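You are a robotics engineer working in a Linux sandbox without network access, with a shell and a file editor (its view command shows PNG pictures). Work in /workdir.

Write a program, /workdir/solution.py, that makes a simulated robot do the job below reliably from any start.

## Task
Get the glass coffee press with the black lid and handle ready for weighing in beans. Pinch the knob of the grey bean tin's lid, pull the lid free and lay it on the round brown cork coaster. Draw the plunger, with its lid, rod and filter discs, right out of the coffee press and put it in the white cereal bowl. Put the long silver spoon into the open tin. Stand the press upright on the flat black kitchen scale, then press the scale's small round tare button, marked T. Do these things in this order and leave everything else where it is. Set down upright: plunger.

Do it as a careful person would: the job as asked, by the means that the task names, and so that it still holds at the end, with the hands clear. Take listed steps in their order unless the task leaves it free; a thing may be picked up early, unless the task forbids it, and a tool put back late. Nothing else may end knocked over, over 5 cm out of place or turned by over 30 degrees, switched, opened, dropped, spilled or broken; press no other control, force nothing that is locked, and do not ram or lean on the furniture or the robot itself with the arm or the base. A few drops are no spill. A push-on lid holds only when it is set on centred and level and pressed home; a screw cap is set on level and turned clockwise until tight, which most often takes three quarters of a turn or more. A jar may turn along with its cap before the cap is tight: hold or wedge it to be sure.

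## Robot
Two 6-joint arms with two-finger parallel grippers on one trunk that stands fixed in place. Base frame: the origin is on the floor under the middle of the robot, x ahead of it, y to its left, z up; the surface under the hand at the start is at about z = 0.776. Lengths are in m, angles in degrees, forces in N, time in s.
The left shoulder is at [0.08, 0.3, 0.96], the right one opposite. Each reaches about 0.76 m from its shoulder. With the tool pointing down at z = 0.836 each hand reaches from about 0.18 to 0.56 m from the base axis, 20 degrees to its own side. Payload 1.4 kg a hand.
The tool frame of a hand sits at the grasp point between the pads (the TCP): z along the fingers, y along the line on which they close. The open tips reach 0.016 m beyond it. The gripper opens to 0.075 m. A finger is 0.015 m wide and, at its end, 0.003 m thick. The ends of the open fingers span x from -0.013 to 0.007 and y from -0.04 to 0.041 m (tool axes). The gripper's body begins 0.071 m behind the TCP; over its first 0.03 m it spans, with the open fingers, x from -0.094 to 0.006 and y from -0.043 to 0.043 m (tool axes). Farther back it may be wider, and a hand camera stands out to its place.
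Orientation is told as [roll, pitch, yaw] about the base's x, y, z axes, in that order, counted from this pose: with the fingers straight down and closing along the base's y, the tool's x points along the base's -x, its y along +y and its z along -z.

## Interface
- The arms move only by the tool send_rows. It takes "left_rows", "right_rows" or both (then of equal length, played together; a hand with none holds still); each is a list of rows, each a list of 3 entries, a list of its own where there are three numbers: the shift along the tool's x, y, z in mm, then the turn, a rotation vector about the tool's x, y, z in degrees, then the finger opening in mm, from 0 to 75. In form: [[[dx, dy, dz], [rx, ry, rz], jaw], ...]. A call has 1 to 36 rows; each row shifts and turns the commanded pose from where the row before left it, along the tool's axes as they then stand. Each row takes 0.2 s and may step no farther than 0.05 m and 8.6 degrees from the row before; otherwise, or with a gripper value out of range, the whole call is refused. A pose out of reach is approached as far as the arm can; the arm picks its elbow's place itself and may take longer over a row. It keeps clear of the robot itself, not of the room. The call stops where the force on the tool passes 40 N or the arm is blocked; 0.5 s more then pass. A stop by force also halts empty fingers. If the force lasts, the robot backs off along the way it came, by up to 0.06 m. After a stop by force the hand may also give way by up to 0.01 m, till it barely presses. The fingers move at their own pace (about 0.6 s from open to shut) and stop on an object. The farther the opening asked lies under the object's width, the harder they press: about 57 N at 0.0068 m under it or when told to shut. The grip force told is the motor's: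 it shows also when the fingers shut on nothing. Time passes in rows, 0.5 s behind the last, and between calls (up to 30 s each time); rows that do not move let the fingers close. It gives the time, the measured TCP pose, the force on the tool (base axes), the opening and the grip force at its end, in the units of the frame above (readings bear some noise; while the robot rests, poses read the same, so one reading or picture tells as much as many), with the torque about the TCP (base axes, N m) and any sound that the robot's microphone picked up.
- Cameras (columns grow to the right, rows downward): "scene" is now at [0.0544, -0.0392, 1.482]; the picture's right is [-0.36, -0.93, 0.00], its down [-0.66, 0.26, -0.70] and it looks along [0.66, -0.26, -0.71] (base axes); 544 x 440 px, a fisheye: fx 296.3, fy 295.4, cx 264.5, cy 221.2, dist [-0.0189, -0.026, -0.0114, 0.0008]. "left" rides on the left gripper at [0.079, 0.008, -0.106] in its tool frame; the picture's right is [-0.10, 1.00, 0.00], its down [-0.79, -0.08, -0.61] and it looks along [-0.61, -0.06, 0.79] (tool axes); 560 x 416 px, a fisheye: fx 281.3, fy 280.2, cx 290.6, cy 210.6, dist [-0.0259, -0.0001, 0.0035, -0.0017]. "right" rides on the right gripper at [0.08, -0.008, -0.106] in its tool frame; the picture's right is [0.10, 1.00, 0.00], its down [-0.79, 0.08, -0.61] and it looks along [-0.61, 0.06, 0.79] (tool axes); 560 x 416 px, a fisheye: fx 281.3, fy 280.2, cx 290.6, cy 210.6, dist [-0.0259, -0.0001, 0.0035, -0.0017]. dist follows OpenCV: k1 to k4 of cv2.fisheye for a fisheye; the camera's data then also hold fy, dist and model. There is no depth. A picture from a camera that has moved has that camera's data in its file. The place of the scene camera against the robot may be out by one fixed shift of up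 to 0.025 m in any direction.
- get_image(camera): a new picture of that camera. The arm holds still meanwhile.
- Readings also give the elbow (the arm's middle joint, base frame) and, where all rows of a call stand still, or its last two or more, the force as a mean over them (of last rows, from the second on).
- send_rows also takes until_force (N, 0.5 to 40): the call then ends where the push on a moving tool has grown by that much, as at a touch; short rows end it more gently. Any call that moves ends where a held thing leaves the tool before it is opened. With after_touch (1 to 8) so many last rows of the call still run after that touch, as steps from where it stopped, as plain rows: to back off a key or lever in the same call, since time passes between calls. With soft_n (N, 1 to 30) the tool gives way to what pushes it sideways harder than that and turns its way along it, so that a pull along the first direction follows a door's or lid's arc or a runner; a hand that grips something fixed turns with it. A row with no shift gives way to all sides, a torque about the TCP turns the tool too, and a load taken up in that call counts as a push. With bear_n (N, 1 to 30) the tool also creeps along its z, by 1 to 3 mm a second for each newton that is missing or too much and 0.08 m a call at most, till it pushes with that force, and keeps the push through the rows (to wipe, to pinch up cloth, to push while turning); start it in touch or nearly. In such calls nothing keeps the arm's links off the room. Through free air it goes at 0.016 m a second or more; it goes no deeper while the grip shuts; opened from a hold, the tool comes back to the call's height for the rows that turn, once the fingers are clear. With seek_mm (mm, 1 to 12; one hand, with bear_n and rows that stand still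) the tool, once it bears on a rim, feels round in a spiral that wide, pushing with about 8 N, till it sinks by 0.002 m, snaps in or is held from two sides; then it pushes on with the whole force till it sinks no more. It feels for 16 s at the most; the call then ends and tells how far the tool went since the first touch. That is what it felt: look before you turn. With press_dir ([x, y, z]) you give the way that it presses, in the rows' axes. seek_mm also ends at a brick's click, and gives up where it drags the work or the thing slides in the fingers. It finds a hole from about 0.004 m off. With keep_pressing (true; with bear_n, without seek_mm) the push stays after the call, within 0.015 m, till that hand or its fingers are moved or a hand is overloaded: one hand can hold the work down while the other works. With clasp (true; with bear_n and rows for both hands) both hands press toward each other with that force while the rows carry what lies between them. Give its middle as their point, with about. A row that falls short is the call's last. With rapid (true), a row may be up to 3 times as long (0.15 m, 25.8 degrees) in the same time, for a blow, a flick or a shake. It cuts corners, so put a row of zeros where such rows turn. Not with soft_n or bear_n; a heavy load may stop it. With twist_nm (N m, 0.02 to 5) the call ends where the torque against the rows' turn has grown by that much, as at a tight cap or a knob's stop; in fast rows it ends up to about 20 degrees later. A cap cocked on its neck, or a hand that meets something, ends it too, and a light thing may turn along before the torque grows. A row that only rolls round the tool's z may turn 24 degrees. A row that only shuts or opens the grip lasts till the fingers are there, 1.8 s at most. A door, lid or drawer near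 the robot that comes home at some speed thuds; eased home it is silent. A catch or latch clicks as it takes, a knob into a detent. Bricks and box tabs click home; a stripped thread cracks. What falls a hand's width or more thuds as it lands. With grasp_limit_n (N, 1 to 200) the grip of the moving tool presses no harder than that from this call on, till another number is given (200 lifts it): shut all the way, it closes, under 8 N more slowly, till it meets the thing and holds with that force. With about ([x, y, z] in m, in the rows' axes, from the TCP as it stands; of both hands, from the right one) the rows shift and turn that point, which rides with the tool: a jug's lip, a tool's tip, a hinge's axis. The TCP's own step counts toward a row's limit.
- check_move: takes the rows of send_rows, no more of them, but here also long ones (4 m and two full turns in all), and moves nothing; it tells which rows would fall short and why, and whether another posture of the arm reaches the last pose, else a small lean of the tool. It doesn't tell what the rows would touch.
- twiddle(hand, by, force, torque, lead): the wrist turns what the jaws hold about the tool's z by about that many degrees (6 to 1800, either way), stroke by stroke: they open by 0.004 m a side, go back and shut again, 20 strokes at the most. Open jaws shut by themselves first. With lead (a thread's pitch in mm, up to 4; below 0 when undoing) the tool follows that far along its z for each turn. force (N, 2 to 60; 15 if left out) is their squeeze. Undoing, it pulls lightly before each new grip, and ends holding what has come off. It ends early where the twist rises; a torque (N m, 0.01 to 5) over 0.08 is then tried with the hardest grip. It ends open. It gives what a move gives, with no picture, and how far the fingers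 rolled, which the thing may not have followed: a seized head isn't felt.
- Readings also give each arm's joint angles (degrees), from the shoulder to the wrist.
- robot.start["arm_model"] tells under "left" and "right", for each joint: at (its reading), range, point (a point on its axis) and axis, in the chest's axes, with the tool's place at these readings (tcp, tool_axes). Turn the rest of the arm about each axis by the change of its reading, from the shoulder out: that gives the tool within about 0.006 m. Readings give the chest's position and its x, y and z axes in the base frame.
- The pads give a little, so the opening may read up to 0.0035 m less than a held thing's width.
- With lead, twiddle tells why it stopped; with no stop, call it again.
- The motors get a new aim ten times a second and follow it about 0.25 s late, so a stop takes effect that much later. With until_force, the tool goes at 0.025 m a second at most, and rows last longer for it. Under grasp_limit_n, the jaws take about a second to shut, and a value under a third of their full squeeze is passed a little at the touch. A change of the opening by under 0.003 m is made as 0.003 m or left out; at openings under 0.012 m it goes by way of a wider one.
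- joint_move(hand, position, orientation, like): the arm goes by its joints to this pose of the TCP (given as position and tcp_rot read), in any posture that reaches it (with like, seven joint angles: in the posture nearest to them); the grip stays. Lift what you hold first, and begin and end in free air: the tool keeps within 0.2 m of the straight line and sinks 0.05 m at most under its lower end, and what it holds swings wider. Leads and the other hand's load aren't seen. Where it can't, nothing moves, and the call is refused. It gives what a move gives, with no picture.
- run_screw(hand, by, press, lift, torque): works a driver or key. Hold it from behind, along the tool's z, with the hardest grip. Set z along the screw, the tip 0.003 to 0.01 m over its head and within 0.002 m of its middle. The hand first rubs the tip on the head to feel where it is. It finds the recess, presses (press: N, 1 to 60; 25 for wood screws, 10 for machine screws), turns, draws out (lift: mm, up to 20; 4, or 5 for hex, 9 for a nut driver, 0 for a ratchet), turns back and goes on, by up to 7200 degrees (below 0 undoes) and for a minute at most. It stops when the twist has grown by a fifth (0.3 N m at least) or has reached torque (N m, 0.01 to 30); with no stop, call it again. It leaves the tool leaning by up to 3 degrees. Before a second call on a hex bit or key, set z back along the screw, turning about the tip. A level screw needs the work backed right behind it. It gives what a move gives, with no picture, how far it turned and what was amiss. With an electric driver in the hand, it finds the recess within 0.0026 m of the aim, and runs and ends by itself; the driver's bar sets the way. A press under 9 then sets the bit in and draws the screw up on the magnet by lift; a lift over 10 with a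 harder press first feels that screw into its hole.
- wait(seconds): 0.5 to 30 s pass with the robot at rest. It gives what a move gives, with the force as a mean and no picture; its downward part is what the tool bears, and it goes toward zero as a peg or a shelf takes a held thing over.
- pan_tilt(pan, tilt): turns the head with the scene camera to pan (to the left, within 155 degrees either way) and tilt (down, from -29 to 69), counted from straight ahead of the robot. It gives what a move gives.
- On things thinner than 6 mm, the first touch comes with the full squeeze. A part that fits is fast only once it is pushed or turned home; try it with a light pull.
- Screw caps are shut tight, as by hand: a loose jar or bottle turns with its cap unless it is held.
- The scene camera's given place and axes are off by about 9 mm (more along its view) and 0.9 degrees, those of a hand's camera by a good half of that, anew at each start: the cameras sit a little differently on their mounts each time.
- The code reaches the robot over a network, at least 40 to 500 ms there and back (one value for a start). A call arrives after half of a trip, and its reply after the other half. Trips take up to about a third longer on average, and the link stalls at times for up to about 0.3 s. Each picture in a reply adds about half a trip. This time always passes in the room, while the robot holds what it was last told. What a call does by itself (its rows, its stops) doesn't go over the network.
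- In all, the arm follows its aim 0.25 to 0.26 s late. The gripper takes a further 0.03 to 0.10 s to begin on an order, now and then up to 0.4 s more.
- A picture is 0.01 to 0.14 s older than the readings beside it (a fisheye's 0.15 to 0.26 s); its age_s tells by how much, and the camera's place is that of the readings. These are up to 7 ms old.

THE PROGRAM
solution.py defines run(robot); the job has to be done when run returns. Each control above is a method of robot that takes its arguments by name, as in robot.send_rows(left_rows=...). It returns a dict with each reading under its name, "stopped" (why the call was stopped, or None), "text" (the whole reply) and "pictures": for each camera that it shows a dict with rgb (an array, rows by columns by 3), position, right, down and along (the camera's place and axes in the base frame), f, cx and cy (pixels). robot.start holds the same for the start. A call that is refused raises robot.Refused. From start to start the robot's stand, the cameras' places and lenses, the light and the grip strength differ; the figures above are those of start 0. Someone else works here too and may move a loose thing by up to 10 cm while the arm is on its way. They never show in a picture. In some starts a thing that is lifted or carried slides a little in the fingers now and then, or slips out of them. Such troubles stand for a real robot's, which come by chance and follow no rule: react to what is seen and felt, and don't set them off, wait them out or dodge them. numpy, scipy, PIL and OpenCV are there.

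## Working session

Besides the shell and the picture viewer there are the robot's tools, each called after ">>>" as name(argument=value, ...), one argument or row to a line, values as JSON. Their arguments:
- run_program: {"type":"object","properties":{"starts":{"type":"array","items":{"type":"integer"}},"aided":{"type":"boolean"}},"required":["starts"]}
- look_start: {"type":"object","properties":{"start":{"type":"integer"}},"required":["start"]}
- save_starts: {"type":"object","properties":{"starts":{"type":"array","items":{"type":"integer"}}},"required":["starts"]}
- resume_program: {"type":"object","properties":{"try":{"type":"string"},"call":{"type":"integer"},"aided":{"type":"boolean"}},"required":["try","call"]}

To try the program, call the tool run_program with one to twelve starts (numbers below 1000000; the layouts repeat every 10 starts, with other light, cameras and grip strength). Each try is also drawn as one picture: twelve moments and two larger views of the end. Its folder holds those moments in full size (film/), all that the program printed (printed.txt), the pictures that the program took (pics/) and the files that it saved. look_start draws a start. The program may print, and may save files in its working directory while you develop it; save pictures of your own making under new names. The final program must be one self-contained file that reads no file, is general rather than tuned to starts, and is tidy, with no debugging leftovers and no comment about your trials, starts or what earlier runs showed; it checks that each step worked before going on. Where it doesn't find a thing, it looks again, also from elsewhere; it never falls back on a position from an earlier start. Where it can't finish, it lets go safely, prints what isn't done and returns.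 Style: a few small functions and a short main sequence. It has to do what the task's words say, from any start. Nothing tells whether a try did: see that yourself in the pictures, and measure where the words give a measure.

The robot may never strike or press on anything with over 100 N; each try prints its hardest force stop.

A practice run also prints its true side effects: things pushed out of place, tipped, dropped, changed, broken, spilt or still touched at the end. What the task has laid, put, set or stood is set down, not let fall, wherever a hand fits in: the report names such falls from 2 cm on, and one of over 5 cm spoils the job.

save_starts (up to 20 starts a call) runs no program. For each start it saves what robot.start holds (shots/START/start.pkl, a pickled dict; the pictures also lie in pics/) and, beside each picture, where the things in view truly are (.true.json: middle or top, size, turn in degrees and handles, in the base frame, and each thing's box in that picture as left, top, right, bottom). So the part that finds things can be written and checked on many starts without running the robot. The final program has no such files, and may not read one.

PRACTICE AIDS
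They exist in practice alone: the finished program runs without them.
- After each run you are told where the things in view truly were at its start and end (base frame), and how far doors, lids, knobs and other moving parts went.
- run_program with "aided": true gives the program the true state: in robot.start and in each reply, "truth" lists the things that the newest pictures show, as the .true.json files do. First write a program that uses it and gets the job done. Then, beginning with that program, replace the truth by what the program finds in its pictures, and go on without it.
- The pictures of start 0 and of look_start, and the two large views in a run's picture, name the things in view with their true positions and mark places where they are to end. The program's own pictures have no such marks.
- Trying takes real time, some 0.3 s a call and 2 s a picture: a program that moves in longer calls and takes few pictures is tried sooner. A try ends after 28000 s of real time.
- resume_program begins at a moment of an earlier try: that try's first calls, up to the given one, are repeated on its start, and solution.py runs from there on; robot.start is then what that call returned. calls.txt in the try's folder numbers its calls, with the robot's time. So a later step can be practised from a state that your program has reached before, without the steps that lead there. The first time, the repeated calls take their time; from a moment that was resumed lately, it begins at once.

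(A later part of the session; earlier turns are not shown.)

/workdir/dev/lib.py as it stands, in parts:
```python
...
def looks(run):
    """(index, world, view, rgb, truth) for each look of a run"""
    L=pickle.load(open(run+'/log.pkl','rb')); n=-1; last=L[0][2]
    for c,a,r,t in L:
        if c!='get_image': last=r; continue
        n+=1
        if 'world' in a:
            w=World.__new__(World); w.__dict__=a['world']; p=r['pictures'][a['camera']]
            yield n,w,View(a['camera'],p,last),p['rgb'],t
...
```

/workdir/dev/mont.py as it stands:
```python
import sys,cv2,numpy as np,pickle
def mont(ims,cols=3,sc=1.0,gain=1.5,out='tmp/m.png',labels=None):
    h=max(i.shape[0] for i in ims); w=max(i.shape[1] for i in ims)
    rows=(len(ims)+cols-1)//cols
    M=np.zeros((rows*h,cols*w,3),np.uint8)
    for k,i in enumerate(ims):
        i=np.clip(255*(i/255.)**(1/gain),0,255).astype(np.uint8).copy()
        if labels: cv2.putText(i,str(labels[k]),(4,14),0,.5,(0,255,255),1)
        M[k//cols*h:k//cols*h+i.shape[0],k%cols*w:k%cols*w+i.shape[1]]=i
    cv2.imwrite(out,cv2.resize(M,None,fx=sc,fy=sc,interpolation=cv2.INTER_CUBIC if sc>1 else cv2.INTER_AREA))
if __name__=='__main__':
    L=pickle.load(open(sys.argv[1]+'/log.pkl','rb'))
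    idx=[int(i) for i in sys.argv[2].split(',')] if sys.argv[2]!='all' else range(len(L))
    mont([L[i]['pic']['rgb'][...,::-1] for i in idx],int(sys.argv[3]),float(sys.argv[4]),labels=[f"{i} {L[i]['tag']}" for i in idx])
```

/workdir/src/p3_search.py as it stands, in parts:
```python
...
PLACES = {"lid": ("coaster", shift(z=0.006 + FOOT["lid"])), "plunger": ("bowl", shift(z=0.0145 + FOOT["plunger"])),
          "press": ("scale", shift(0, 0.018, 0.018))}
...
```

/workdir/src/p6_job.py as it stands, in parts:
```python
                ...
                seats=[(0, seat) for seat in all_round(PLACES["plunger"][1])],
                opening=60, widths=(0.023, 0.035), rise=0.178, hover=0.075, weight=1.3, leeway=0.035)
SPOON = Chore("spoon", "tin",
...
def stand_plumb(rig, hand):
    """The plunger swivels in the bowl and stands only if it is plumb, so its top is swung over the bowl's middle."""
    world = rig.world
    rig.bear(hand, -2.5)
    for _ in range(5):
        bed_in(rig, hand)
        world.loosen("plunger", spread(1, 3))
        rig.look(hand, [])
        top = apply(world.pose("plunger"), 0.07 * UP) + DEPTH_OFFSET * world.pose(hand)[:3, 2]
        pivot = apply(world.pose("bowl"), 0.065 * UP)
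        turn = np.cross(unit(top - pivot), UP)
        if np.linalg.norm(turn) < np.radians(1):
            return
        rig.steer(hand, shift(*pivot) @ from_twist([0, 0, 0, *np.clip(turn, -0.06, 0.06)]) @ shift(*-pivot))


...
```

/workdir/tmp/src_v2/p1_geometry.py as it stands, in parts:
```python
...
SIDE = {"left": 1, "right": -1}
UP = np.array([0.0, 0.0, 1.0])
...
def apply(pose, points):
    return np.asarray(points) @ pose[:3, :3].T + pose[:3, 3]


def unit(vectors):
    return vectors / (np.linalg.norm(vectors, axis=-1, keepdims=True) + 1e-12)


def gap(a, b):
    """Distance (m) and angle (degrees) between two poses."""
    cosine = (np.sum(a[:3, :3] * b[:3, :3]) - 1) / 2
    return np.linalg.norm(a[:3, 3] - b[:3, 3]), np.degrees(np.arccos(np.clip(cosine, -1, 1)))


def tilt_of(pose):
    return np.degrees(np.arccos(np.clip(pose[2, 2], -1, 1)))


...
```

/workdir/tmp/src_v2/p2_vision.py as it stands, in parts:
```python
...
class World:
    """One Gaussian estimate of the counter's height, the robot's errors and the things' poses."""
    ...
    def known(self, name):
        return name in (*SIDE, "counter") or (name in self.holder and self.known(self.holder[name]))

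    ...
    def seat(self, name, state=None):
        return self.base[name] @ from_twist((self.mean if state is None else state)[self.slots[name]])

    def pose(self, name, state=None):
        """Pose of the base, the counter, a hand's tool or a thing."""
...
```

```bash
cd /workdir && sed -n 200,343p src/p2_vision.py; sed -n 1,75p src/p3_search.py
```

```text
    def drift(self, hand, state):
        """Shift of the whole arm; the joints' errors leave the fingertips in place in the first posture."""
        q = self.first[hand]
        moved = links(hand, q + state[self.slots[hand + " joints"]])[-1] - links(hand, q)[-1]
        return state[self.slots[hand + " base"]] - moved[:3, 3]

    def seat(self, name, state=None):
        return self.base[name] @ from_twist((self.mean if state is None else state)[self.slots[name]])

    def pose(self, name, state=None):
        """Pose of the base, the counter, a hand's tool or a thing."""
        state = self.mean if state is None else state
        if name in SIDE:
            tool = links(name, self.joints[name] + state[self.slots[name + " joints"]])[-1]
            return shift(*self.drift(name, state)) @ tool @ from_twist(state[self.slots[name + " slack"]])
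        if name in SHAPES:
            return self.pose(self.holder[name], state) @ self.seat(name, state)
        return shift(z=state[self.slots[name][0]]) if name == "counter" else shift()

    def joints_for(self, hand, pose):
        """The joint readings at which the tool truly has this pose."""
        pose = shift(*-self.drift(hand, self.mean)) @ pose @ from_twist(-self.mean[self.slots[hand + " slack"]])
        return solve_joints(hand, pose) - self.mean[self.slots[hand + " joints"]]

    def in_camera(self, view, names, state):
        stand = self.pose(view.camera, state) if view.camera in SIDE else shift(*state[self.slots["scene base"]])
        camera = inverse(stand @ view.mount @ from_twist(state[self.slots[view.camera + " mount"]]))
        return [camera @ self.pose(name, state) for name in names]

    def clear_mask(self, view, name=None, spared=()):
        """Where neither the robot nor another thing hides this thing's outline (without one: the counter)."""
        mask = view.lit.copy()
        if name in SIDE:
            return mask
        names = ["base", *SIDE, *self.things]
        poses = dict(zip(names, self.in_camera(view, names, self.mean)))
        ball = lathe([(700, -700), (1000, 0), (700, 700)])[::4]
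        for hand in SIDE:
            for points, _ in gripper(view.opening[hand]):
                view.paint(mask, apply(poses[hand], points))
            if hand != view.camera:
                for *centre, radius in arm_balls(hand, self.joints[hand]):
                    view.paint(mask, apply(poses["base"], centre) + ball * radius)
        for other in set(self.things) - {name, *spared}:
            in_front = name in (None, self.holder[other]) or (
                other != self.holder[name] and np.linalg.norm(poses[other][:3, 3]) < np.linalg.norm(poses[name][:3, 3]))
            for points, tone in SHAPES[other]:
                if (in_front and tone != UNSEEN) or (tone == DARK and name in ("press", "plunger", "scale")):
                    view.paint(mask, apply(poses[other], points))
        return cv2.erode(mask, np.ones((5, 5)))

    def contour(self, view, name, pose):
        eye = inverse(pose)[:3, 3]
        if name not in SIDE:
            return outline(SHAPES[name], eye, 70 + 25 * len(SHAPES[name]))
        points, outward, tones = outline(gripper(view.opening[name])[:4], eye, 300)
        near_tip = (points[:, 2] > -0.042) & (points[:, 0] > -0.048)
        return points[near_tip], outward[near_tip], tones[near_tip]

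    def slopes(self, view, names):
        """How each thing's pose in the camera changes with the state."""
        slopes = np.zeros((len(names), 6, len(self.mean)))
        back = [inverse(pose) for pose in self.in_camera(view, names, self.mean)]
        owners = {view.camera, "counter", *names, *(self.holder.get(name) for name in names)}
        for i in np.concatenate([slot for name, slot in self.slots.items() if name.split()[0] in owners]):
            state = self.mean.copy()
            state[i] += 1e-5
            for k, pose in enumerate(self.in_camera(view, names, state)):
                slopes[k, :, i] = (pose @ back[k])[[0, 1, 2, 2, 0, 1], [3, 3, 3, 1, 2, 0]] / 1e-5
        return slopes

    def align(self, view, masks, slopes, state, reaches):
        """Pulls the outlines onto the edges. Gives the state, its covariance and for each thing
        its matched points, its points in view and the matched share of its weakest tone."""
        names = list(masks)
        contours = [self.contour(view, name, pose) for name, pose in zip(names, self.in_camera(view, names, state))]
        for reach in reaches:
            info, pull, scores = np.zeros_like(self.cov), np.zeros(len(state)), {}
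            for name, pose, (points, outward, tones) in zip(names, self.in_camera(view, names, state), contours):
                points, outward = apply(pose, points), outward @ pose[:3, :3].T
                edges, normals, weights, seen = find_edges(view, masks[name], points, outward, tones, reach)
                pixels = view.project(points[:, None] + 1e-5 * np.eye(4, 3))
                misses = ((pixels - edges[:, None]) * normals[:, None]).sum(2)
                miss, gradient = misses[:, 3], (misses[:, :3] - misses[:, 3:]) / 1e-5
                rows = np.c_[gradient, np.cross(points, gradient)] @ slopes[name]
                hits = weights * np.exp(-(miss / 1.5) ** 2)
                weakest = min((hits[tones == tone].sum() + 2) / (seen[tones == tone].sum() + 2) for tone in set(tones))
                scores[name] = hits.sum(), seen.sum(), weakest
                weights = weights / (1 + (miss / (0.6 * reach)) ** 2) ** 2 / (0.6 * reach) ** 2
                info += rows.T @ (rows * weights[:, None])
                pull += rows.T @ (weights * (rows @ (state - self.mean) - miss))
            cov = np.linalg.solve(np.eye(len(state)) + self.cov @ info, self.cov)
            state = self.mean + cov @ pull
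        return state, (cov + cov.T) / 2, scores

    def fit(self, view, names):
        """The best alignment of these things from several guesses, as many as the doubt about them calls for."""
        masks = {name: self.clear_mask(view, name) for name in names}
        slopes = dict(zip(names, self.slopes(view, names)))
        doubt = 0.0
        for name, pose in zip(names, self.in_camera(view, names, self.mean)):
            sway = slopes[name][:3] + np.cross(slopes[name][3:].T, pose[:3, 3]).T
            angle = np.sqrt(np.trace(sway @ self.cov @ sway.T)) / np.linalg.norm(pose[:3, 3])
            doubt = max(doubt, angle * view.focal[0])
        dice = np.random.default_rng(0)
        states = dice.multivariate_normal(self.mean, self.cov, int(min(doubt, 20)), check_valid="ignore")
        reaches = [reach for reach in (20, 14, 14, 10, 10, 7, 7, 5, 4, 3) if reach <= max(1.5 * doubt, 7)]
        results = [self.align(view, masks, slopes, state, reaches) for state in (self.mean, *states)]
        firmness = np.linalg.pinv(self.cov, rcond=1e-12, hermitian=True)

        def merit(result):
            change = result[0] - self.mean
            return sum(score[0] for score in result[2].values()) - 0.5 * change @ firmness @ change

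        return self.align(view, masks, slopes, max(results, key=merit)[0], (4, 3, 3))

    def observe(self, view, names):
        """Takes in those of the named things that match the picture, and tells which these are."""
        while names:
            state, cov, scores = self.fit(view, names)
            good = [name for name, (hits, seen, weakest) in scores.items()
                    if hits > max(12, 0.45 * seen) and weakest > 0.3]
            if good == names:
                self.mean, self.cov = state, cov
                break
            names = good
        return names

    def in_view(self, view):
        """Things of which enough of the outline should show in the picture."""
        names = [name for name in self.things if name != "spoon"]
        shown = []
        for name, pose in zip(names, self.in_camera(view, names, self.mean)):
            if pose[2, 3] > 0:
                pixels = view.project(apply(pose, self.contour(view, name, pose)[0]))
                if sample(self.clear_mask(view, name), pixels[None]).mean() > 0.25:
                    shown.append(name)
        return shown

    def age(self, hand):
        """The arm's small errors change with its posture."""
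        self.fade(hand + " slack", np.exp(-np.linalg.norm(self.joints[hand] - self.last_seen[hand]) - 0.03), self.SLACK)
        self.last_seen[hand] = self.joints[hand]


# ---------------------------------------------------------------- searching the counter

def square(half, step):
    """Level offsets on a grid."""
    ticks = np.arange(-half, half + step / 2, step)
    return np.array(list(itertools.product(ticks, ticks, [0.0])))


class Search:
    """Scores many poses of one thing in one picture by its outline, as a start for the fit."""

    pivot = np.zeros(3)

    def __init__(self, world, view, name):
        self.view, self.camera = view, world.in_camera(view, ["base"], world.mean)[0]
        clear = world.clear_mask(view, name if world.known(name) else None, world.riders(name))
        self.image = np.where(clear[..., None] > 0, view.maps, np.nan)
        self.shape = [(apply(world.seat(rider), points), tone) for rider in world.riders(name) if rider != "spoon"
                      for points, tone in SHAPES[rider]] + SHAPES[name]

    def probe(self, pose, offsets, points):
        """The picture's values at the thing's points (columns), for each offset of its pose (rows)."""
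        points = apply(self.camera @ pose, points) + (offsets @ self.camera[:3, :3].T)[:, None]
        return sample(self.image, self.view.project(points.astype(np.float32)))

    def score(self, pose, offsets, rough):
        count = 40 + 10 * len(self.shape)
        points, outward, tones = outline(self.shape, inverse(self.camera @ pose)[:3, 3], count)
        outward = outward * (0.007 if rough else 0.004)
        inside, outside = self.probe(pose, offsets, points - outward), self.probe(pose, offsets, points + outward)
        steps, clutter, scores = inside - outside, outside - np.roll(outside, 1, 1), []
        for tone in set(tones):
            edge, noise = (np.tanh(contrast(values[:, tones == tone], tone) / 3) for values in (steps, clutter))
            scores.append(np.nan_to_num(edge - 0.5 * abs(noise)).mean(1))
        return np.mean(scores, 0) * min(2 * len(points) / count, 1)

    def best(self, poses, offsets, rough, count):
        """The best (score, pose) pairs among these poses at these offsets, each at a place of its own."""
        scores = np.array([self.score(pose, offsets, rough) for pose in poses])
        places, found = np.array(poses)[:, None, :3, 3] + offsets, []
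        for _ in range(count):
            i, k = np.unravel_index(np.argmax(scores), scores.shape)
            found.append((scores[i, k], shift(*offsets[k]) @ poses[i]))
            scores[np.linalg.norm(places - places[i, k], axis=2) < 0.04] = -1
        return found

    def polish(self, pose, turns, half=0.012):
        pivot = shift(*apply(pose, self.pivot))
        poses = [pivot @ spin(2, turn) @ inverse(pivot) @ pose for turn in np.radians(turns)]
        return self.best(poses, square(half, 0.003), False, 1)[0]

    def everywhere(self, stance, rough_turns, fine_turns):
        """Likely (score, pose) pairs within the arms' reach, the best first."""
        tiles = [tile for tile in square(1.0, 0.2) + stance[2, 3] * UP
                 if min(np.linalg.norm(tile - shoulder(hand)) for hand in SIDE) < 0.95
                 and unit(apply(self.camera, tile))[2] > 0.5]
        poses = [shift(*tile[:2]) @ spin(2, turn) @ stance for tile in tiles for turn in np.radians(rough_turns)]
        found = [self.polish(pose, fine_turns) for _, pose in self.best(poses, square(0.095, 0.01), True, 8)]
        return sorted(found, key=first, reverse=True)


def strip(begin, end, *sides):
    """Points along the spoon and to its sides, given in mm."""
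    return np.vstack([spoon_handle(np.linspace(begin, end, 9) / 1000) + [0, y / 1000, 0] for y in sides])


class SpoonSearch(Search):
    """The mirroring spoon has no steady outline: it shows as fine detail and glints on the plain counter."""

    pivot = np.array([0.064, 0, 0])
    blob = [lathe([(8, 8), (17, 10)], x=64)[::4]], [lathe([(42, 0), (54, 0)], x=64)[::3]]
    whole = ([strip(36, 92, -8, -4, 0, 4, 8), strip(-30, 25, -3, 0, 3), strip(-92, -35, -4, 0, 4),
              strip(46, 82, 11, 16), strip(46, 82, -11, -16)],
```

```bash
cd /workdir && sed -n 75,192p src/p3_search.py; cat dev/lib.py | head -30; ls -d runs/*/log.pkl | wc -l; ls -d runs/*/log.pkl | sed 's/runs\///; s/\/log.pkl//' | tr '\n' ' '
```

```text
              strip(46, 82, 11, 16), strip(46, 82, -11, -16)],
             [strip(104, 130, -8, 0, 8), strip(40, 90, -40, -33, 33, 40), strip(-30, 24, -20, -15, 15, 20),
              strip(-100, -35, -20, -14, 14, 20), strip(-135, -104, -3, 3)])

    def __init__(self, world, view):
        super().__init__(world, view, "spoon")
        light = view.maps[..., 0]
        clear = cv2.erode(np.isfinite(self.image[..., 0]).astype(np.uint8), np.ones((7, 7))) > 0
        detail = blur(abs(blur(light, 0.8) - blur(light, 2)), 1.3)
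        detail = np.tanh((detail / max(3.5 * np.median(detail[clear]), 0.01)) ** 2)
        glints = cv2.morphologyEx(light, cv2.MORPH_TOPHAT, np.ones((15, 15)))
        self.image = np.where(clear[..., None], np.dstack([detail, glints, light]), np.nan)

    def match(self, pose, offsets, pattern):
        """How well the strips on the spoon are filled with detail, and those around it are free of it."""
        filled, free = ([self.probe(pose, offsets, points)[..., 0] for points in strips] for strips in pattern)
        shares = [np.nan_to_num(values, nan=0.55).mean(1) for values in filled + [1 - values for values in free]]
        return (np.mean(shares, 0) + np.min(shares, 0)) / 2

    def score(self, pose, offsets, rough):
        filled, free = pattern = self.blob if rough else self.whole
        glints = [np.nan_to_num(self.probe(pose, offsets, points)[..., 1]).max(1) for points in filled[:3]]
        uneven = np.ma.masked_invalid(self.probe(pose, offsets, np.vstack(free))[..., 2]).std(1).filled(1)
        return self.match(pose, offsets, pattern) * (0.6 + np.minimum(glints, 0.4).mean(0)) - uneven

    def sideways(self, pose):
        """The best (score, pose) close beside a pose; the score is nil if the spoon has moved along its length."""
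        steps = np.array(list(itertools.product(np.linspace(-0.1, 0.1, 21), np.linspace(-0.024, 0.024, 33), [0])))
        turns = np.radians(range(-8, 9))
        scores = np.array([self.match(pose @ spin(2, turn), steps @ pose[:3, :3].T, self.whole) for turn in turns])
        scores -= 0.15 * abs(turns)[:, None] + 0.2 * np.linalg.norm(steps, axis=1)
        i, k = np.unravel_index(np.argmax(scores), scores.shape)
        return scores[i, k] * (abs(steps[k, 0]) < 0.035), pose @ shift(y=steps[k, 1]) @ spin(2, turns[i])


SEATED, HELD, DROPPED = spread(1.0, 0.3), spread(2.0, 1.5), spread(5.0, 4.0)
NESTS = {"lid": ("tin", shift(z=0.115)), "plunger": ("press", shift(z=0.215))}
PLACES = {"lid": ("coaster", shift(z=0.006 + FOOT["lid"])), "plunger": ("bowl", shift(z=0.0145 + FOOT["plunger"])),
          "press": ("scale", shift(0, 0.018, 0.018))}
TURNS = {"press": (range(0, 360, 45), range(0, 360, 8)), "scale": (range(0, 360, 12), range(-8, 9, 2)),
         "spoon": ([0], range(0, 360, 3))}


def sliding(name, distance):
    """Doubt about a thing that may have slid by some mm on what it stands on."""
    return spread([distance, distance, 0.05], [0.01, 0.01, distance / 2 if name in TURNS else 0.01])


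def guesses(world, view, name):
    """Where a lost thing may be: (score, pose, what carries it, doubt), on other things first."""
    rough_turns, fine_turns = TURNS.get(name, ([0], [0]))
    for holder, seat in (perches[name] for perches in (PLACES, NESTS) if name in perches):
        if world.known(holder):
            trial = world.supposing(name, holder, seat, DROPPED)
            yield *Search(trial, view, name).polish(trial.pose(name), fine_turns, 0.03), holder, DROPPED
    if name != "plunger":
        stance = shift(z=world.counter + FOOT.get(name, 0))
        found = Search(world, view, name).everywhere(stance, rough_turns, fine_turns)
        marks, radius = ([name], 0.25) if world.known(name) else (world.things, 0.45)
        near = [(score, pose) for score, pose in found
                if min((gap(pose, world.pose(mark))[0] for mark in marks), default=0) < radius]
        for score, pose in near[:2]:
            yield score, pose, "counter", sliding(name, 15)


def locate(world, view, name):
    """Looks for a thing, with what it carries, everywhere in the picture, and tells whether it is found."""
    names, trials = [name, *(set(world.riders(name)) - {"spoon"})], []
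    for score, pose, holder, doubt in guesses(world, view, name):
        if score > (0.12 if holder in ("tin", "press") else 0.25):
            trial = world.supposing(name, holder, inverse(world.pose(holder)) @ pose, doubt)
            hits, seen, _ = np.sum(list(trial.fit(view, names)[2].values()), 0)
            if hits > 0.52 * (seen + 2):
                trials.append((score + hits / seen, trial))
    _, trial = max(trials, key=first, default=(0, None))
    found = trial is not None and name in trial.observe(view, names)
    if found:
        vars(world).update(vars(trial))
    return found


def note_spoon(world, score, pose):
    """Takes a sighting of the lying spoon if it is good enough, and tells whether it is."""
    world.forget("spoon")
    if score > 0.5:
        world.put("spoon", "counter", shift(z=-world.counter) @ pose, sliding("spoon", 3))
    return score > 0.5


def sight_spoon(world, view):
    """The likeliest (score, pose) of the lying spoon; far from the tin it is less likely."""
    found = SpoonSearch(world, view).everywhere(shift(z=world.counter), *TURNS["spoon"])
    tin = world.pose("tin")
    return max(((score - 0.4 * max(gap(pose, tin)[0] - 0.3, 0), pose) for score, pose in found), key=first)


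def patch(world, view, image, name, xs, ys, height):
    """An image's values on a level grid on a thing."""
    points = np.dstack([*np.meshgrid(xs, ys), np.full((len(ys), len(xs)), height)])
    return sample(image, view.project(apply(world.in_camera(view, [name], world.mean)[0], points)))


def spoon_in_tin(world, view):
    """Whether the spoon shows as a light streak across the tin's dark mouth."""
    ticks = np.linspace(-0.04, 0.04, 41)
    mouth = np.hypot(*np.meshgrid(ticks, ticks)) < 0.037
    light, clear = (patch(world, view, image, "tin", ticks, ticks, 0.09)
                    for image in (view.maps[..., 0], world.clear_mask(view, "tin", ["spoon"])))
    streaks = cv2.morphologyEx(blur(light, 1), cv2.MORPH_TOPHAT, np.ones((11, 11))) * clear
    return np.percentile(streaks[mouth], 98) > 0.48


def shows_zero(world, view):
    """Whether the scale's display holds a short reading, which leaves both of its ends blank."""
    ticks = np.linspace(-0.04, 0.04, 81)
    light = patch(world, view, view.maps[..., 0], "scale", ticks, np.linspace(-0.105, -0.065, 41), 0.018)
    ink = cv2.morphologyEx(light, cv2.MORPH_BLACKHAT, np.ones((9, 9)))[10:-10].max(0)
    return ink[abs(abs(ticks) - 0.024) < 0.0035].mean() < 0.28 * ink[abs(ticks) < 0.016].mean()
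import sys,pickle,glob,time,json
sys.path.insert(0,'/workdir/dev')
from mont import mont
LAST={}
def DEBUG(view,scores): LAST.update(scores)
for f in sorted(glob.glob('/workdir/src/p*.py')): exec(compile(open(f).read(),f,'exec'))
np.set_printoptions(suppress=True,linewidth=200)
TRUE=dict(press='plunger',tin='bean tin',coaster='coaster',bowl='cereal bowl',scale='kitchen scale',spoon='spoon')
def truepose(T,m):
    z=[T[k]['foot_top_z'][0] for k in ('bean tin','coaster','cereal bowl','kitchen scale') if k in T][0]
    t=T[TRUE[m]]; return shift(*t['centre'][:2],z)@spin(2,np.radians(t['yaw']))
def overlay(w,v,rgb):
    im=rgb[...,::-1].copy(); names=w.things+([v.camera] if v.camera in SIDE else [])
    for n,P in zip(names,w.in_camera(v,names,w.mean)):
        for u,vv in v.project(apply(P,w.contour(v,n,P)[0])):
            if 0<=u<im.shape[1]-1 and 0<=vv<im.shape[0]-1: im[int(round(vv)),int(round(u))]=(0,255,0)
    return im
def fmt(sc): return ' '.join(f'{k}:{a/max(b,1):.2f}/{b}' for k,(a,b,*_) in sc.items())
def shot(s):
    st=pickle.load(open(f'shots/{s}/start.pkl','rb')); th={}
    for f in glob.glob(f'shots/{s}/pics/*.true.json'):
        for t in json.load(open(f))['things']: th[t['name']]=t
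    return st,th
def looks(run):
    """(index, world, view, rgb, truth) for each look of a run"""
    L=pickle.load(open(run+'/log.pkl','rb')); n=-1; last=L[0][2]
    for c,a,r,t in L:
        if c!='get_image': last=r; continue
        n+=1
        if 'world' in a:
141
004_start0 005_start0 005_start3 006_start0 007_start0 009_start3 011_start3 014_start1 014_start12 014_start3 014_start5 016_start0 016_start2 016_start4 016_start6 016_start8 016_start9 017_start11 017_start12 017_start13 017_start14 017_start7 017_start9 018_start11 018_start12 018_start13 018_start14 018_start7 018_start9 020_start11 020_start12 020_start15 020_start34 020_start7 022_start11 022_start16 022_start17 022_start18 022_start19 022_start20 022_start27 022_start34 022_start45 022_start5 022_start54 022_start9 026_start103 026_start12 026_start16 026_start54 026_start66 026_start84 026_start94 026_start95 027_start16 027_start30 027_start66 027_start95 028_start200 028_start201 028_start202 028_start203 028_start204 028_start205 028_start206 028_start207 028_start208 028_start209 028_start210 028_start211 030_start206 030_start212 030_start213 030_start214 030_start215 030_start216 030_start217 030_start218 030_start219 030_start220 030_start221 030_start84 031_start11 031_start215 031_start222 031_start34 031_start45 031_start5 031_start84 031_start9 033_start11 033_start223 033_start224 033_start54 033_start66 033_start9 033_start94 033_start95 035_start225 035_start226 035_start227 035_start228 035_start94 035_start95 036_start103 036_start223 037_start226 037_start227 037_start95 040_start11 040_start226 040_start227 040_start229 040_start230 040_start95 041_start231 041_start232 041_start233 041_start234 041_start235 041_start236 043_start103 043_start306 049_start103 049_start1083 049_start27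 049_start307 050_start1025 050_start1034 050_start1059 050_start1081 051_start1007 051_start103 051_start1055 051_start1076 051_start1091 051_start306 052_start1055 052_start1065 052_start1085 052_start1091 
```

```bash
cd /workdir && sed -n 30,45p dev/lib.py; cat > dev/w1.py <<'E'
from lib import *
import re
rows=[]
for f in sorted(glob.glob('runs/*/log.pkl')):
    if int(f[5:8])<26: continue
    try: L=pickle.load(open(f,'rb'))
    except Exception as e: continue
    seq=[]
    for i,(c,a,r,t) in enumerate(L):
        if 'world' in a:
            w=World.__new__(World); w.__dict__=a['world']
            if w.known('plunger') and w.known('bowl'): seq.append((i,a.get('camera'),w,t))
    for k in range(len(seq)-1):
        i,cam,w,t=seq[k]; i2,cam2,w2,t2=seq[k+1]
        h=w.holder['plunger']
        if h in SIDE and w2.holder['plunger']=='bowl' and 'plunger' in t:
            z=w.pose(h)[:3,2]; d=unit(z*[1,1,0]); s=np.cross(UP,d)
            top=apply(w.pose('plunger'),.07*UP)+0.004*z; piv=apply(w.pose('bowl'),.065*UP); u=unit(top-piv)
            off=np.subtract(t['plunger']['centre'],t['cereal bowl']['centre'])*1000
            off2=np.subtract(t2['plunger']['centre'],t2['cereal bowl']['centre'])*1000
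            ax=w.pose('plunger')[:3,2]
            u2=unit(apply(w2.pose('plunger'),.07*UP)-apply(w2.pose('bowl'),.065*UP))
            w3=seq[min(k+2,len(seq)-1)][2]
            print('%-14s %s ht%3.0f est %5.1f %5.1f axis %5.1f %5.1f true t%d off %3.0f %3.0f | after t%2d off %3.0f %3.0f est tilt %4.1f lean %5.1f %5.1f | scene tilt %4.1f gap %2.0f | end t%d'%(f[5:-8],h[0],np.degrees(np.arccos(-z[2])),np.degrees(u@d),np.degrees(u@s),np.degrees(ax@d),np.degrees(ax@s),t['plunger']['tilt'],off@d,off@s,t2['plunger']['tilt'],off2@d,off2@s,tilt_of(w2.pose('plunger')),np.degrees(u2@d),np.degrees(u2@s),tilt_of(w3.seat('plunger')),1000*gap(w3.seat('plunger'),PLACES['plunger'][1])[0],L[-1][3]['plunger']['tilt']))
E
OMP_NUM_THREADS=1 python3 dev/w1.py
```

```text
        if 'world' in a:
            w=World.__new__(World); w.__dict__=a['world']; p=r['pictures'][a['camera']]
            yield n,w,View(a['camera'],p,last),p['rgb'],t
def spoon_true(w,T):
    t=T['spoon']; off=w.pose('tin')[:2,3]-np.array(T['bean tin']['centre'][:2]) if w.known('tin') else 0
    return shift(*(np.array(t['centre'][:2])+off),w.counter)@spin(2,np.radians(t['yaw']))
def rect(w,v,img,P,xs,ys,z):
    X,Y=np.meshgrid(xs,ys); pts=np.dstack([X,Y,z(X) if callable(z) else 0*X+z])
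    return sample(img,v.project(apply(w.in_camera(v,['base'],w.mean)[0]@P,pts)))
026_start12    l ht 78 est   0.0   0.7 axis   1.9  -0.2 true t1 off  -1   1 | after t 2 off   2  -0 est tilt  1.4 lean   0.0   0.0 | scene tilt  1.4 gap  1 | end t2
026_start16    r ht 61 est   0.2  -0.3 axis   0.4  -2.1 true t2 off  -4  -2 | after t87 off  42 -114 est tilt  0.0 lean  -0.0   0.0 | scene tilt  0.0 gap  0 | end t87
026_start54    r ht 68 est   0.7   0.1 axis   1.6  -0.1 true t1 off   0  -1 | after t 1 off   0  -1 est tilt  0.8 lean   0.2   0.3 | scene tilt  0.8 gap  2 | end t1
026_start66    r ht 68 est   0.7  -0.1 axis   1.4  -0.2 true t1 off   0  -1 | after t 1 off   0  -1 est tilt  1.3 lean  -0.1  -0.2 | scene tilt  1.3 gap  1 | end t1
026_start84    r ht 69 est   0.3   0.0 axis   1.1  -0.0 true t1 off   0   0 | after t 2 off   1  -2 est tilt  1.8 lean  -0.2  -1.2 | scene tilt  1.9 gap  3 | end t2
026_start94    r ht 70 est   0.6  -0.1 axis   2.1  -0.6 true t2 off   0  -1 | after t 3 off   3  -1 est tilt  1.3 lean   0.5   0.0 | scene tilt  1.3 gap  2 | end t3
026_start95    r ht 69 est   0.3   0.2 axis   0.9   0.1 true t1 off  -1  -0 | after t 1 off   0   0 est tilt  0.3 lean  -0.0   0.0 | scene tilt  0.3 gap  1 | end t1
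027_start16    r ht 56 est   0.6  -0.5 axis  -0.3  -0.7 true t1 off   0   0 | after t 1 off   1  -1 est tilt  1.2 lean   0.1  -1.1 | scene tilt  1.2 gap  3 | end t1
027_start30    r ht 55 est  -0.1  -0.3 axis   0.6  -1.4 true t2 off   1  -0 | after t 2 off   1  -0 est tilt  0.0 lean  -0.6   0.4 | scene tilt  0.2 gap  4 | end t2
027_start66    r ht 68 est   0.1   0.1 axis   1.3  -0.1 true t1 off   0   0 | after t 1 off   0  -1 est tilt  0.7 lean  -0.2  -0.1 | scene tilt  0.7 gap  1 | end t1
027_start95    r ht 67 est   0.8  -0.1 axis   1.3  -0.2 true t1 off   1  -1 | after t 1 off   1  -1 est tilt  0.4 lean   0.0   0.1 | scene tilt  0.4 gap  1 | end t1
028_start200   r ht 58 est   0.4   0.1 axis  -0.8  -0.1 true t0 off   0   1 | after t 1 off   0   1 est tilt  0.9 lean  -0.7   0.1 | scene tilt  1.0 gap  1 | end t1
028_start201   r ht 58 est   0.7  -0.1 axis  -0.1  -0.4 true t1 off   1   1 | after t 2 off   2   1 est tilt  0.6 lean   0.6   0.1 | scene tilt  0.6 gap  3 | end t2
028_start202   r ht 59 est   0.8   0.4 axis  -1.3   0.4 true t1 off   1   1 | after t 3 off   2   1 est tilt  1.4 lean   1.4   0.8 | scene tilt  1.4 gap  6 | end t3
028_start203   r ht 58 est   0.5  -0.3 axis  -0.2  -0.4 true t0 off  -1   0 | after t 1 off   1  -0 est tilt  0.5 lean   0.9  -0.1 | scene tilt  0.5 gap  3 | end t1
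028_start204   r ht 59 est   0.9   0.1 axis   0.0   0.3 true t1 off   1   1 | after t 2 off   1   1 est tilt  0.5 lean   0.7   0.5 | scene tilt  0.5 gap  3 | end t2
028_start205   r ht 61 est   0.0  -0.2 axis  -1.1  -0.7 true t0 off   0   0 | after t 1 off   1  -0 est tilt  0.6 lean   0.1  -0.3 | scene tilt  0.6 gap  2 | end t1
028_start206   r ht 59 est   0.4   0.0 axis  -0.5   0.1 true t0 off   0   0 | after t 1 off   1  -0 est tilt  0.2 lean   0.3  -0.1 | scene tilt  0.2 gap  2 | end t1
028_start207   r ht 56 est   1.0   0.1 axis   0.1   0.0 true t1 off   1   1 | after t 1 off   1  -0 est tilt  0.0 lean   0.1  -0.0 | scene tilt  0.1 gap  1 | end t1
028_start208   r ht 59 est   0.1  -0.2 axis  -1.2  -0.4 true t0 off   0   0 | after t 1 off   0   0 est tilt  1.4 lean  -1.3   0.1 | scene tilt  1.4 gap  3 | end t1
028_start209   r ht 60 est   0.5   0.2 axis  -1.3  -1.7 true t1 off  -0  -1 | after t 2 off  -0  -2 est tilt  2.2 lean  -0.0  -0.1 | scene tilt  2.2 gap  2 | end t2
028_start210   r ht 72 est   0.5   0.1 axis   1.3  -0.2 true t1 off   1  -1 | after t 1 off   1   1 est tilt  0.7 lean  -0.1   0.4 | scene tilt  0.6 gap  2 | end t1
028_start211   r ht 57 est   0.3  -0.1 axis  -0.7  -0.1 true t0 off  -0   1 | after t 1 off  -0   1 est tilt  0.7 lean  -0.7  -0.1 | scene tilt  0.8 gap  1 | end t1
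030_start206   r ht 58 est   0.3  -0.2 axis  -1.1  -0.6 true t0 off   0   0 | after t 0 off   0   0 est tilt  0.7 lean  -0.5   0.1 | scene tilt  0.7 gap  1 | end t0
030_start212   r ht 59 est  -0.3   0.0 axis  -0.9  -0.1 true t1 off  -1   1 | after t 1 off  -1   1 est tilt  1.1 lean  -0.9   0.5 | scene tilt  1.2 gap  2 | end t1
030_start213   r ht 61 est   0.0   0.0 axis  -0.1  -0.0 true t1 off  -1   0 | after t 1 off  -1   0 est tilt  1.0 lean  -1.0   0.2 | scene tilt  1.1 gap  2 | end t1
030_start214   r ht 55 est   0.4  -0.2 axis  -0.9  -0.4 true t0 off   0   0 | after t 1 off   1  -0 est tilt  0.6 lean   0.8  -0.4 | scene tilt  0.6 gap  3 | end t1
030_start215   r ht 72 est   0.4  -0.0 axis  -1.7  -0.0 true t1 off  -1  -1 | after t 1 off  -1  -1 est tilt  0.3 lean  -0.4  -0.2 | scene tilt  0.3 gap  1 | end t1
030_start216   r ht 59 est   0.8  -0.2 axis   0.3  -0.3 true t0 off   0   0 | after t 1 off   0   0 est tilt  0.2 lean  -0.0   0.2 | scene tilt  0.3 gap  1 | end t1
030_start217   r ht 71 est   0.9   0.1 axis   1.4  -0.7 true t2 off   1  -0 | after t 2 off   1  -0 est tilt  1.7 lean   0.8   0.3 | scene tilt  1.6 gap  2 | end t2
030_start218   r ht 58 est   0.9  -0.1 axis   0.2  -0.2 true t1 off   0   0 | after t 1 off   1   0 est tilt  0.5 lean   0.4  -0.3 | scene tilt  0.5 gap  3 | end t1
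030_start219   r ht 60 est   0.7   0.0 axis  -0.4  -0.2 true t1 off   0   0 | after t 1 off   1   1 est tilt  0.2 lean   0.5   0.4 | scene tilt  0.2 gap  3 | end t1
030_start220   r ht 59 est   0.3   0.0 axis   0.3   0.0 true t0 off   1   1 | after t 1 off   1   0 est tilt  0.4 lean  -0.2  -0.2 | scene tilt  0.4 gap  1 | end t1
030_start221   r ht 58 est   0.6   0.0 axis  -0.1  -0.1 true t1 off   1   1 | after t 1 off   1  -0 est tilt  0.3 lean  -0.2  -0.3 | scene tilt  0.4 gap  1 | end t1
030_start84    r ht 72 est   0.2   0.1 axis   0.7  -0.1 true t1 off   0  -1 | after t 2 off   2  -0 est tilt  1.8 lean   0.9   0.5 | scene tilt  1.7 gap  4 | end t2
031_start11    r ht 71 est   0.6  -0.1 axis   1.0  -0.5 true t1 off   1  -1 | after t 1 off   0   0 est tilt  0.4 lean  -0.4  -0.1 | scene tilt  0.4 gap  1 | end t1
031_start215   r ht 71 est   0.5  -0.1 axis   0.5  -0.8 true t1 off   0  -1 | after t 1 off   0  -1 est tilt  0.6 lean   0.0  -0.3 | scene tilt  0.7 gap  1 | end t1
031_start222   r ht 58 est   0.9  -0.2 axis  -0.0  -0.3 true t1 off   0   0 | after t 0 off   0   0 est tilt  0.6 lean  -0.5  -0.1 | scene tilt  0.6 gap  1 | end t0
031_start34    r ht 72 est   0.5  -0.1 axis   0.8  -0.0 true t1 off   0  -1 | after t 1 off   0  -1 est tilt  0.8 lean  -0.1  -0.0 | scene tilt  0.8 gap  1 | end t1
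031_start45    r ht 72 est   0.3  -0.0 axis   0.3  -0.8 true t1 off  -1  -0 | after t 1 off   0  -1 est tilt  1.3 lean   0.2  -0.7 | scene tilt  1.3 gap  2 | end t1
031_start5     r ht 72 est   0.2   0.2 axis   0.4  -0.2 true t0 off   0  -1 | after t 1 off   0  -1 est tilt  1.0 lean  -0.3  -0.1 | scene tilt  0.8 gap  2 | end t1
031_start84    r ht 71 est   0.1   0.2 axis   0.7   0.1 true t1 off   1  -0 | after t 1 off   1  -0 est tilt  0.8 lean  -0.3   0.8 | scene tilt  0.7 gap  3 | end t1
031_start9     r ht 57 est   0.7  -0.1 axis   0.5   0.1 true t2 off   2   1 | after t 2 off   2   0 est tilt  0.8 lean   0.3  -0.1 | scene tilt  0.9 gap  2 | end t2
033_start11    r ht 70 est   0.9  -0.1 axis   1.1  -0.4 true t1 off   1  -0 | after t 3 off   0  -2 est tilt  1.8 lean  -0.2  -1.5 | scene tilt  1.8 gap  4 | end t3
033_start223   r ht106 est   0.6   0.5 axis  -0.9  -0.2 true t1 off  -1   0 | after t 3 off  -4  -1 est tilt  1.9 lean  -1.8  -0.1 | scene tilt  1.9 gap  6 | end t3
033_start224   r ht 58 est   0.4  -0.2 axis  -0.7  -0.3 true t1 off  -0   1 | after t 1 off   1   1 est tilt  0.2 lean   0.3   0.1 | scene tilt  0.2 gap  2 | end t1
033_start54    r ht 72 est   0.4  -0.0 axis   1.0  -0.1 true t1 off   0  -1 | after t 2 off   1  -0 est tilt  1.8 lean   0.9   0.4 | scene tilt  1.8 gap  3 | end t2
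033_start66    r ht 72 est   0.2  -0.0 axis   0.7   0.0 true t1 off   1   0 | after t 1 off   0   0 est tilt  0.3 lean  -0.8  -0.1 | scene tilt  0.3 gap  2 | end t1
033_start9     r ht 58 est   0.2   0.3 axis  -0.3   0.4 true t1 off   1   1 | after t 1 off   1   1 est tilt  0.2 lean  -0.3  -0.0 | scene tilt  0.3 gap  1 | end t1
033_start94    r ht 70 est   0.7   0.2 axis   1.9   0.2 true t1 off   1  -0 | after t 2 off   1  -0 est tilt  1.7 lean   0.3   0.5 | scene tilt  1.7 gap  2 | end t2
033_start95    r ht 72 est   0.1  -0.0 axis   0.2  -0.7 true t1 off   0   0 | after t 2 off   1  -1 est tilt  1.3 lean   0.5  -0.6 | scene tilt  1.3 gap  2 | end t2
035_start225   r ht 57 est   0.1  -0.1 axis  -1.3  -0.4 true t0 off   0   0 | after t 1 off   1  -0 est tilt  0.1 lean   0.1   0.2 | scene tilt  0.1 gap  2 | end t1
035_start226   r ht 58 est   0.3  -0.4 axis  -0.2  -0.6 true t1 off   1  -0 | after t 1 off   1  -1 est tilt  1.2 lean  -0.3  -1.0 | scene tilt  1.2 gap  3 | end t1
035_start227   r ht 57 est   0.4   0.1 axis  -0.5  -0.1 true t1 off   0   1 | after t 0 off   0   0 est tilt  0.5 lean  -0.2  -0.3 | scene tilt  0.6 gap  1 | end t0
035_start228   r ht 60 est   0.2  -0.2 axis  -1.0  -0.1 true t0 off  -1  -0 | after t 0 off   0   0 est tilt  0.7 lean  -0.4  -0.5 | scene tilt  0.8 gap  1 | end t0
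035_start94    r ht 71 est   0.8   0.0 axis   1.7   0.2 true t1 off   1  -0 | after t 3 off   4  -1 est tilt  2.6 lean   1.3   0.2 | scene tilt  2.5 gap  5 | end t3
035_start95    r ht 72 est   0.2   0.1 axis   0.5  -0.3 true t1 off   0   0 | after t 1 off  -1  -0 est tilt  0.4 lean  -0.7  -0.5 | scene tilt  0.5 gap  2 | end t1
036_start223   r ht105 est   0.5   0.6 axis  -1.0   0.0 true t1 off  -1   0 | after t 1 off  -1   0 est tilt  0.7 lean  -0.6   0.6 | scene tilt  0.7 gap  3 | end t1
037_start226   r ht 58 est   0.7  -0.2 axis  -0.0  -0.3 true t1 off   1  -0 | after t 2 off   2  -0 est tilt  1.1 lean   1.2  -0.2 | scene tilt  1.1 gap  4 | end t2
037_start227   r ht 57 est   0.2  -0.1 axis  -1.2  -0.6 true t1 off  -0   1 | after t 1 off  -1  -0 est tilt  1.2 lean  -0.9  -0.1 | scene tilt  1.2 gap  1 | end t12
037_start95    r ht 72 est   0.4  -0.0 axis   0.3  -0.1 true t0 off   0   0 | after t 1 off   0  -1 est tilt  1.1 lean  -0.2  -0.1 | scene tilt  0.9 gap  1 | end t1
040_start11    r ht 73 est   0.3  -0.1 axis   0.7  -0.5 true t1 off   0   0 | after t 1 off   0  -1 est tilt  1.3 lean  -0.0  -0.4 | scene tilt  1.2 gap  1 | end t1
040_start226   r ht 59 est   0.2  -0.3 axis  -0.6  -0.5 true t1 off   0   0 | after t 1 off   1  -1 est tilt  0.6 lean  -0.2  -0.5 | scene tilt  0.7 gap  1 | end t1
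040_start227   r ht 60 est   0.2  -0.0 axis  -0.4  -0.2 true t1 off  -1   1 | after t 1 off   0   1 est tilt  0.8 lean  -0.7   0.2 | scene tilt  0.9 gap  1 | end t1
040_start229   r ht 59 est   0.3  -0.1 axis  -0.8  -0.3 true t0 off   0   0 | after t 1 off  -1   1 est tilt  1.0 lean  -0.8   0.2 | scene tilt  1.1 gap  1 | end t1
040_start230   r ht 63 est   0.9  -0.1 axis   1.3   0.0 true t1 off   1   1 | after t 2 off   1  -0 est tilt  0.9 lean   0.5   0.2 | scene tilt  1.0 gap  3 | end t2
040_start95    r ht 72 est   0.5  -0.2 axis   0.3  -0.6 true t1 off  -1  -0 | after t 1 off  -1  -0 est tilt  0.7 lean  -0.1  -0.5 | scene tilt  0.7 gap  1 | end t1
041_start231   r ht 72 est   0.1  -0.1 axis   0.7  -0.3 true t1 off   1  -1 | after t 0 off   0   0 est tilt  0.7 lean  -0.3   0.3 | scene tilt  0.7 gap  1 | end t0
041_start232   r ht 58 est   0.5  -0.4 axis  -0.0  -0.6 true t1 off   0   0 | after t 1 off   1  -0 est tilt  0.4 lean   0.1   0.0 | scene tilt  0.4 gap  1 | end t1
041_start233   r ht 57 est   0.4  -0.5 axis  -0.5  -1.1 true t0 off   0   0 | after t 1 off   0   0 est tilt  0.7 lean  -0.2  -0.3 | scene tilt  0.8 gap  0 | end t1
041_start234   r ht 58 est   0.4  -0.0 axis  -0.8  -0.1 true t1 off   0   1 | after t 1 off  -1   1 est tilt  1.1 lean  -1.1   0.2 | scene tilt  1.1 gap  2 | end t1
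041_start235   r ht 59 est   0.9  -0.2 axis  -0.4  -0.8 true t1 off   1  -0 | after t 1 off   1  -0 est tilt  0.8 lean   0.6   0.0 | scene tilt  0.8 gap  3 | end t1
041_start236   r ht 58 est   0.4  -0.2 axis  -0.7  -0.4 true t0 off   0   0 | after t 2 off   0   1 est tilt  1.2 lean  -0.5   1.1 | scene tilt  1.3 gap  3 | end t2
043_start306   r ht 73 est   0.3  -0.0 axis   0.7  -0.3 true t1 off   1  -0 | after t 2 off   2  -1 est tilt  1.0 lean  -0.1  -0.5 | scene tilt  1.1 gap  2 | end t2
049_start103   r ht106 est   0.5   0.1 axis  -0.4  -0.4 true t1 off  -1   0 | after t 5 off  -4   0 est tilt  2.7 lean  -2.9   0.6 | scene tilt  2.9 gap 10 | end t5
049_start1083  r ht106 est   0.2   0.3 axis  -0.4  -0.1 true t1 off  -1   0 | after t 2 off   2  -2 est tilt  1.1 lean   0.4  -0.3 | scene tilt  1.2 gap  2 | end t1
049_start27    r ht 61 est   1.0   0.0 axis   1.4   0.0 true t1 off   2  -0 | after t 2 off   2  -0 est tilt  1.1 lean   0.4   0.2 | scene tilt  1.2 gap  2 | end t2
049_start307   r ht 62 est   0.0  -0.0 axis   0.4   0.0 true t1 off   1   0 | after t 1 off   1   0 est tilt  0.4 lean  -0.3   0.6 | scene tilt  0.3 gap  2 | end t1
050_start1025  r ht 72 est   0.4   0.0 axis   0.2  -0.8 true t1 off  -1  -1 | after t 1 off  -2  -2 est tilt  0.5 lean  -0.6  -0.4 | scene tilt  0.6 gap  2 | end t1
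050_start1034  r ht 71 est   0.7  -0.1 axis  -0.5   0.1 true t1 off   1  -0 | after t 2 off   1  -0 est tilt  1.5 lean   0.3   0.2 | scene tilt  1.4 gap  2 | end t2
050_start1059  r ht 57 est   0.4  -0.0 axis   0.6  -0.1 true t1 off   1   1 | after t 2 off   2   0 est tilt  1.0 lean   0.5  -0.4 | scene tilt  1.1 gap  3 | end t2
050_start1081  r ht 72 est   0.5   0.1 axis   0.7  -0.4 true t1 off   0  -1 | after t 2 off   3  -1 est tilt  1.8 lean   1.1   0.3 | scene tilt  1.7 gap  4 | end t2
051_start1007  r ht 60 est   0.9  -0.2 axis   1.4  -0.3 true t1 off   2  -0 | after t 3 off   3  -1 est tilt  0.7 lean   0.8  -0.4 | scene tilt  0.9 gap  4 | end t3
051_start103   r ht105 est   0.6  -0.4 axis  -0.6  -0.8 true t1 off  -1  -1 | after t 3 off  -2  -2 est tilt  1.6 lean  -1.2  -0.3 | scene tilt  1.6 gap  5 | end t3
051_start1055  r ht 76 est   0.2  -0.0 axis   0.4  -0.4 true t1 off   0   0 | after t 1 off   2   1 est tilt  0.9 lean   0.5   0.1 | scene tilt  0.9 gap  2 | end t1
051_start1076  r ht 70 est   1.0   0.0 axis  -0.5  -0.7 true t1 off   2  -1 | after t 2 off   2  -1 est tilt  0.9 lean   0.4  -0.1 | scene tilt  0.9 gap  2 | end t2
051_start1091  r ht 65 est  -4.2  25.2 axis  -1.2  -0.3 true t0 off -31 180 | after t100 off -908 431 est tilt  0.8 lean   6.4   5.6 | scene tilt  0.8 gap 33 | end t100
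051_start306   r ht 73 est   0.6   0.2 axis   0.7   0.0 true t1 off   1  -0 | after t 1 off   0  -1 est tilt  0.3 lean  -0.6  -0.2 | scene tilt  0.2 gap  1 | end t1
052_start1055  r ht 73 est   0.4   0.3 axis   0.2  -0.3 true t0 off   1   0 | after t 2 off   2   1 est tilt  1.1 lean   0.7   0.4 | scene tilt  1.1 gap  4 | end t2
052_start1065  r ht 72 est   0.4   0.2 axis   0.7  -0.7 true t1 off   0  -1 | after t 1 off   0  -1 est tilt  0.8 lean  -0.3  -0.4 | scene tilt  0.8 gap  1 | end t1
052_start1085  r ht 73 est  -0.0  -0.0 axis   0.5  -0.5 true t1 off  -1  -0 | after t 1 off   0   0 est tilt  0.8 lean  -0.1  -0.1 | scene tilt  0.7 gap  1 | end t1
052_start1091  r ht 72 est   0.3  -0.0 axis   0.7  -0.5 true t0 off   0   0 | after t 1 off  -0  -1 est tilt  0.8 lean  -0.3  -0.0 | scene tilt  0.8 gap  1 | end t1
```

```bash
cd /workdir && sed -i 's/weight=1.3, leeway=0.035)/weight=1.3, leeway=0.02)/; s/if np.linalg.norm(turn) < np.radians(1):/if np.linalg.norm(turn) < np.radians(0.7):/' src/p6_job.py && diff tmp/src_v2/p6_job.py src/p6_job.py; cat src/p*.py dev/debug.py > solution.py
```

```text
51c51
<                 opening=60, widths=(0.023, 0.035), rise=0.178, hover=0.075, weight=1.3, leeway=0.035)
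---
>                 opening=60, widths=(0.023, 0.035), rise=0.178, hover=0.075, weight=1.3, leeway=0.02)
238c238
<         if np.linalg.norm(turn) < np.radians(1):
---
>         if np.linalg.norm(turn) < np.radians(0.7):
272c272
<     world.put(name, hand, pinched_spoon(seat, width) if chore is SPOON else seat, spread(2, 1.5))
---
>     world.put(name, hand, pinched_spoon(seat, width) if chore is SPOON else seat, HELD)
282a283,290
> def carry(rig, hand, pose):
>     """Takes a load to a tool pose. A spoon that rolls from its edges onto its faces on the way swings down, too."""
>     width = rig.readings[hand + "_width"]
>     rig.reach(hand, pose)
>     if "spoon" in rig.world.riders(hand) and rig.readings[hand + "_width"] < width - 0.003:
>         rig.world.put("spoon", hand, spin(1, -0.42) @ rig.world.seat("spoon"), HELD)
> 
> 
294,295c302,303
<     rig.reach(hand, above(chore.hover))
<     world.loosen(name, spread(2, 1.5))
---
>     carry(rig, hand, above(chore.hover))
>     world.loosen(name, HELD)
298c306
<         raise Trouble(f"the {name} has swung in the fingers")
---
>         return set_down(rig, chore)  # it has swung in the fingers
```

>>> resume_program(
  try="053_start409",
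  call=73,
  aided=true,
)

```text
start 409: the program ran to its end; ended at 1709 s after 906 calls; force stops 0; side effects: none; picture: runs/060_start409/film.png
truly, at the start (base frame, m): bean tin middle [0.569, -0.204, 0.828], turned -97.0 degrees; plunger middle [0.543, -0.422, 0.906], turned -97.0 degrees; cereal bowl middle [0.551, -0.605, 0.817], turned -97.0 degrees; spoon middle [0.664, -0.084, 0.792], turned -97.0 degrees; coffee press middle [0.54, -0.449, 0.869], turned -97.0 degrees; kitchen scale pan top [0.788, -0.381, 0.801], turned -97.0 degrees; lid middle [0.569, -0.204, 0.881], turned -97.0 degrees; coaster middle [0.499, -0.075, 0.786], turned -97.0 degrees; clear plastic bag middle [0.731, 0.31, 0.784], its own corners [[0.602, 0.469, 0.785], [0.603, 0.145, 0.784], [0.861, 0.145, 0.786], [0.86, 0.47, 0.785]], 100% lying open; kitchen scale middle [0.77, -0.379, 0.792], turned -97.0 degrees; saucer middle [0.695, 0.582, 0.793], turned -17.0 degrees
truly, at the end (base frame, m): bean tin middle [0.569, -0.204, 0.828], turned -97.0 degrees; plunger middle [0.56, -0.609, 0.898], turned -108.0 degrees; cereal bowl middle [0.551, -0.605, 0.817], turned -97.0 degrees; spoon middle [0.664, -0.084, 0.792], turned -97.0 degrees; coffee press middle [0.54, -0.449, 0.869], turned -97.0 degrees; kitchen scale pan top [0.788, -0.381, 0.801], turned -97.0 degrees; kitchen scale tare button middle [0.678, -0.424, 0.802], slid to -0.0 (shut 0.0, open 0.002)
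truly, parts that move: kitchen scale tare button slides from 0 (shut) to 2 (open) mm: -0 at the start, -0 to -0 on the way, -0 at the end
```

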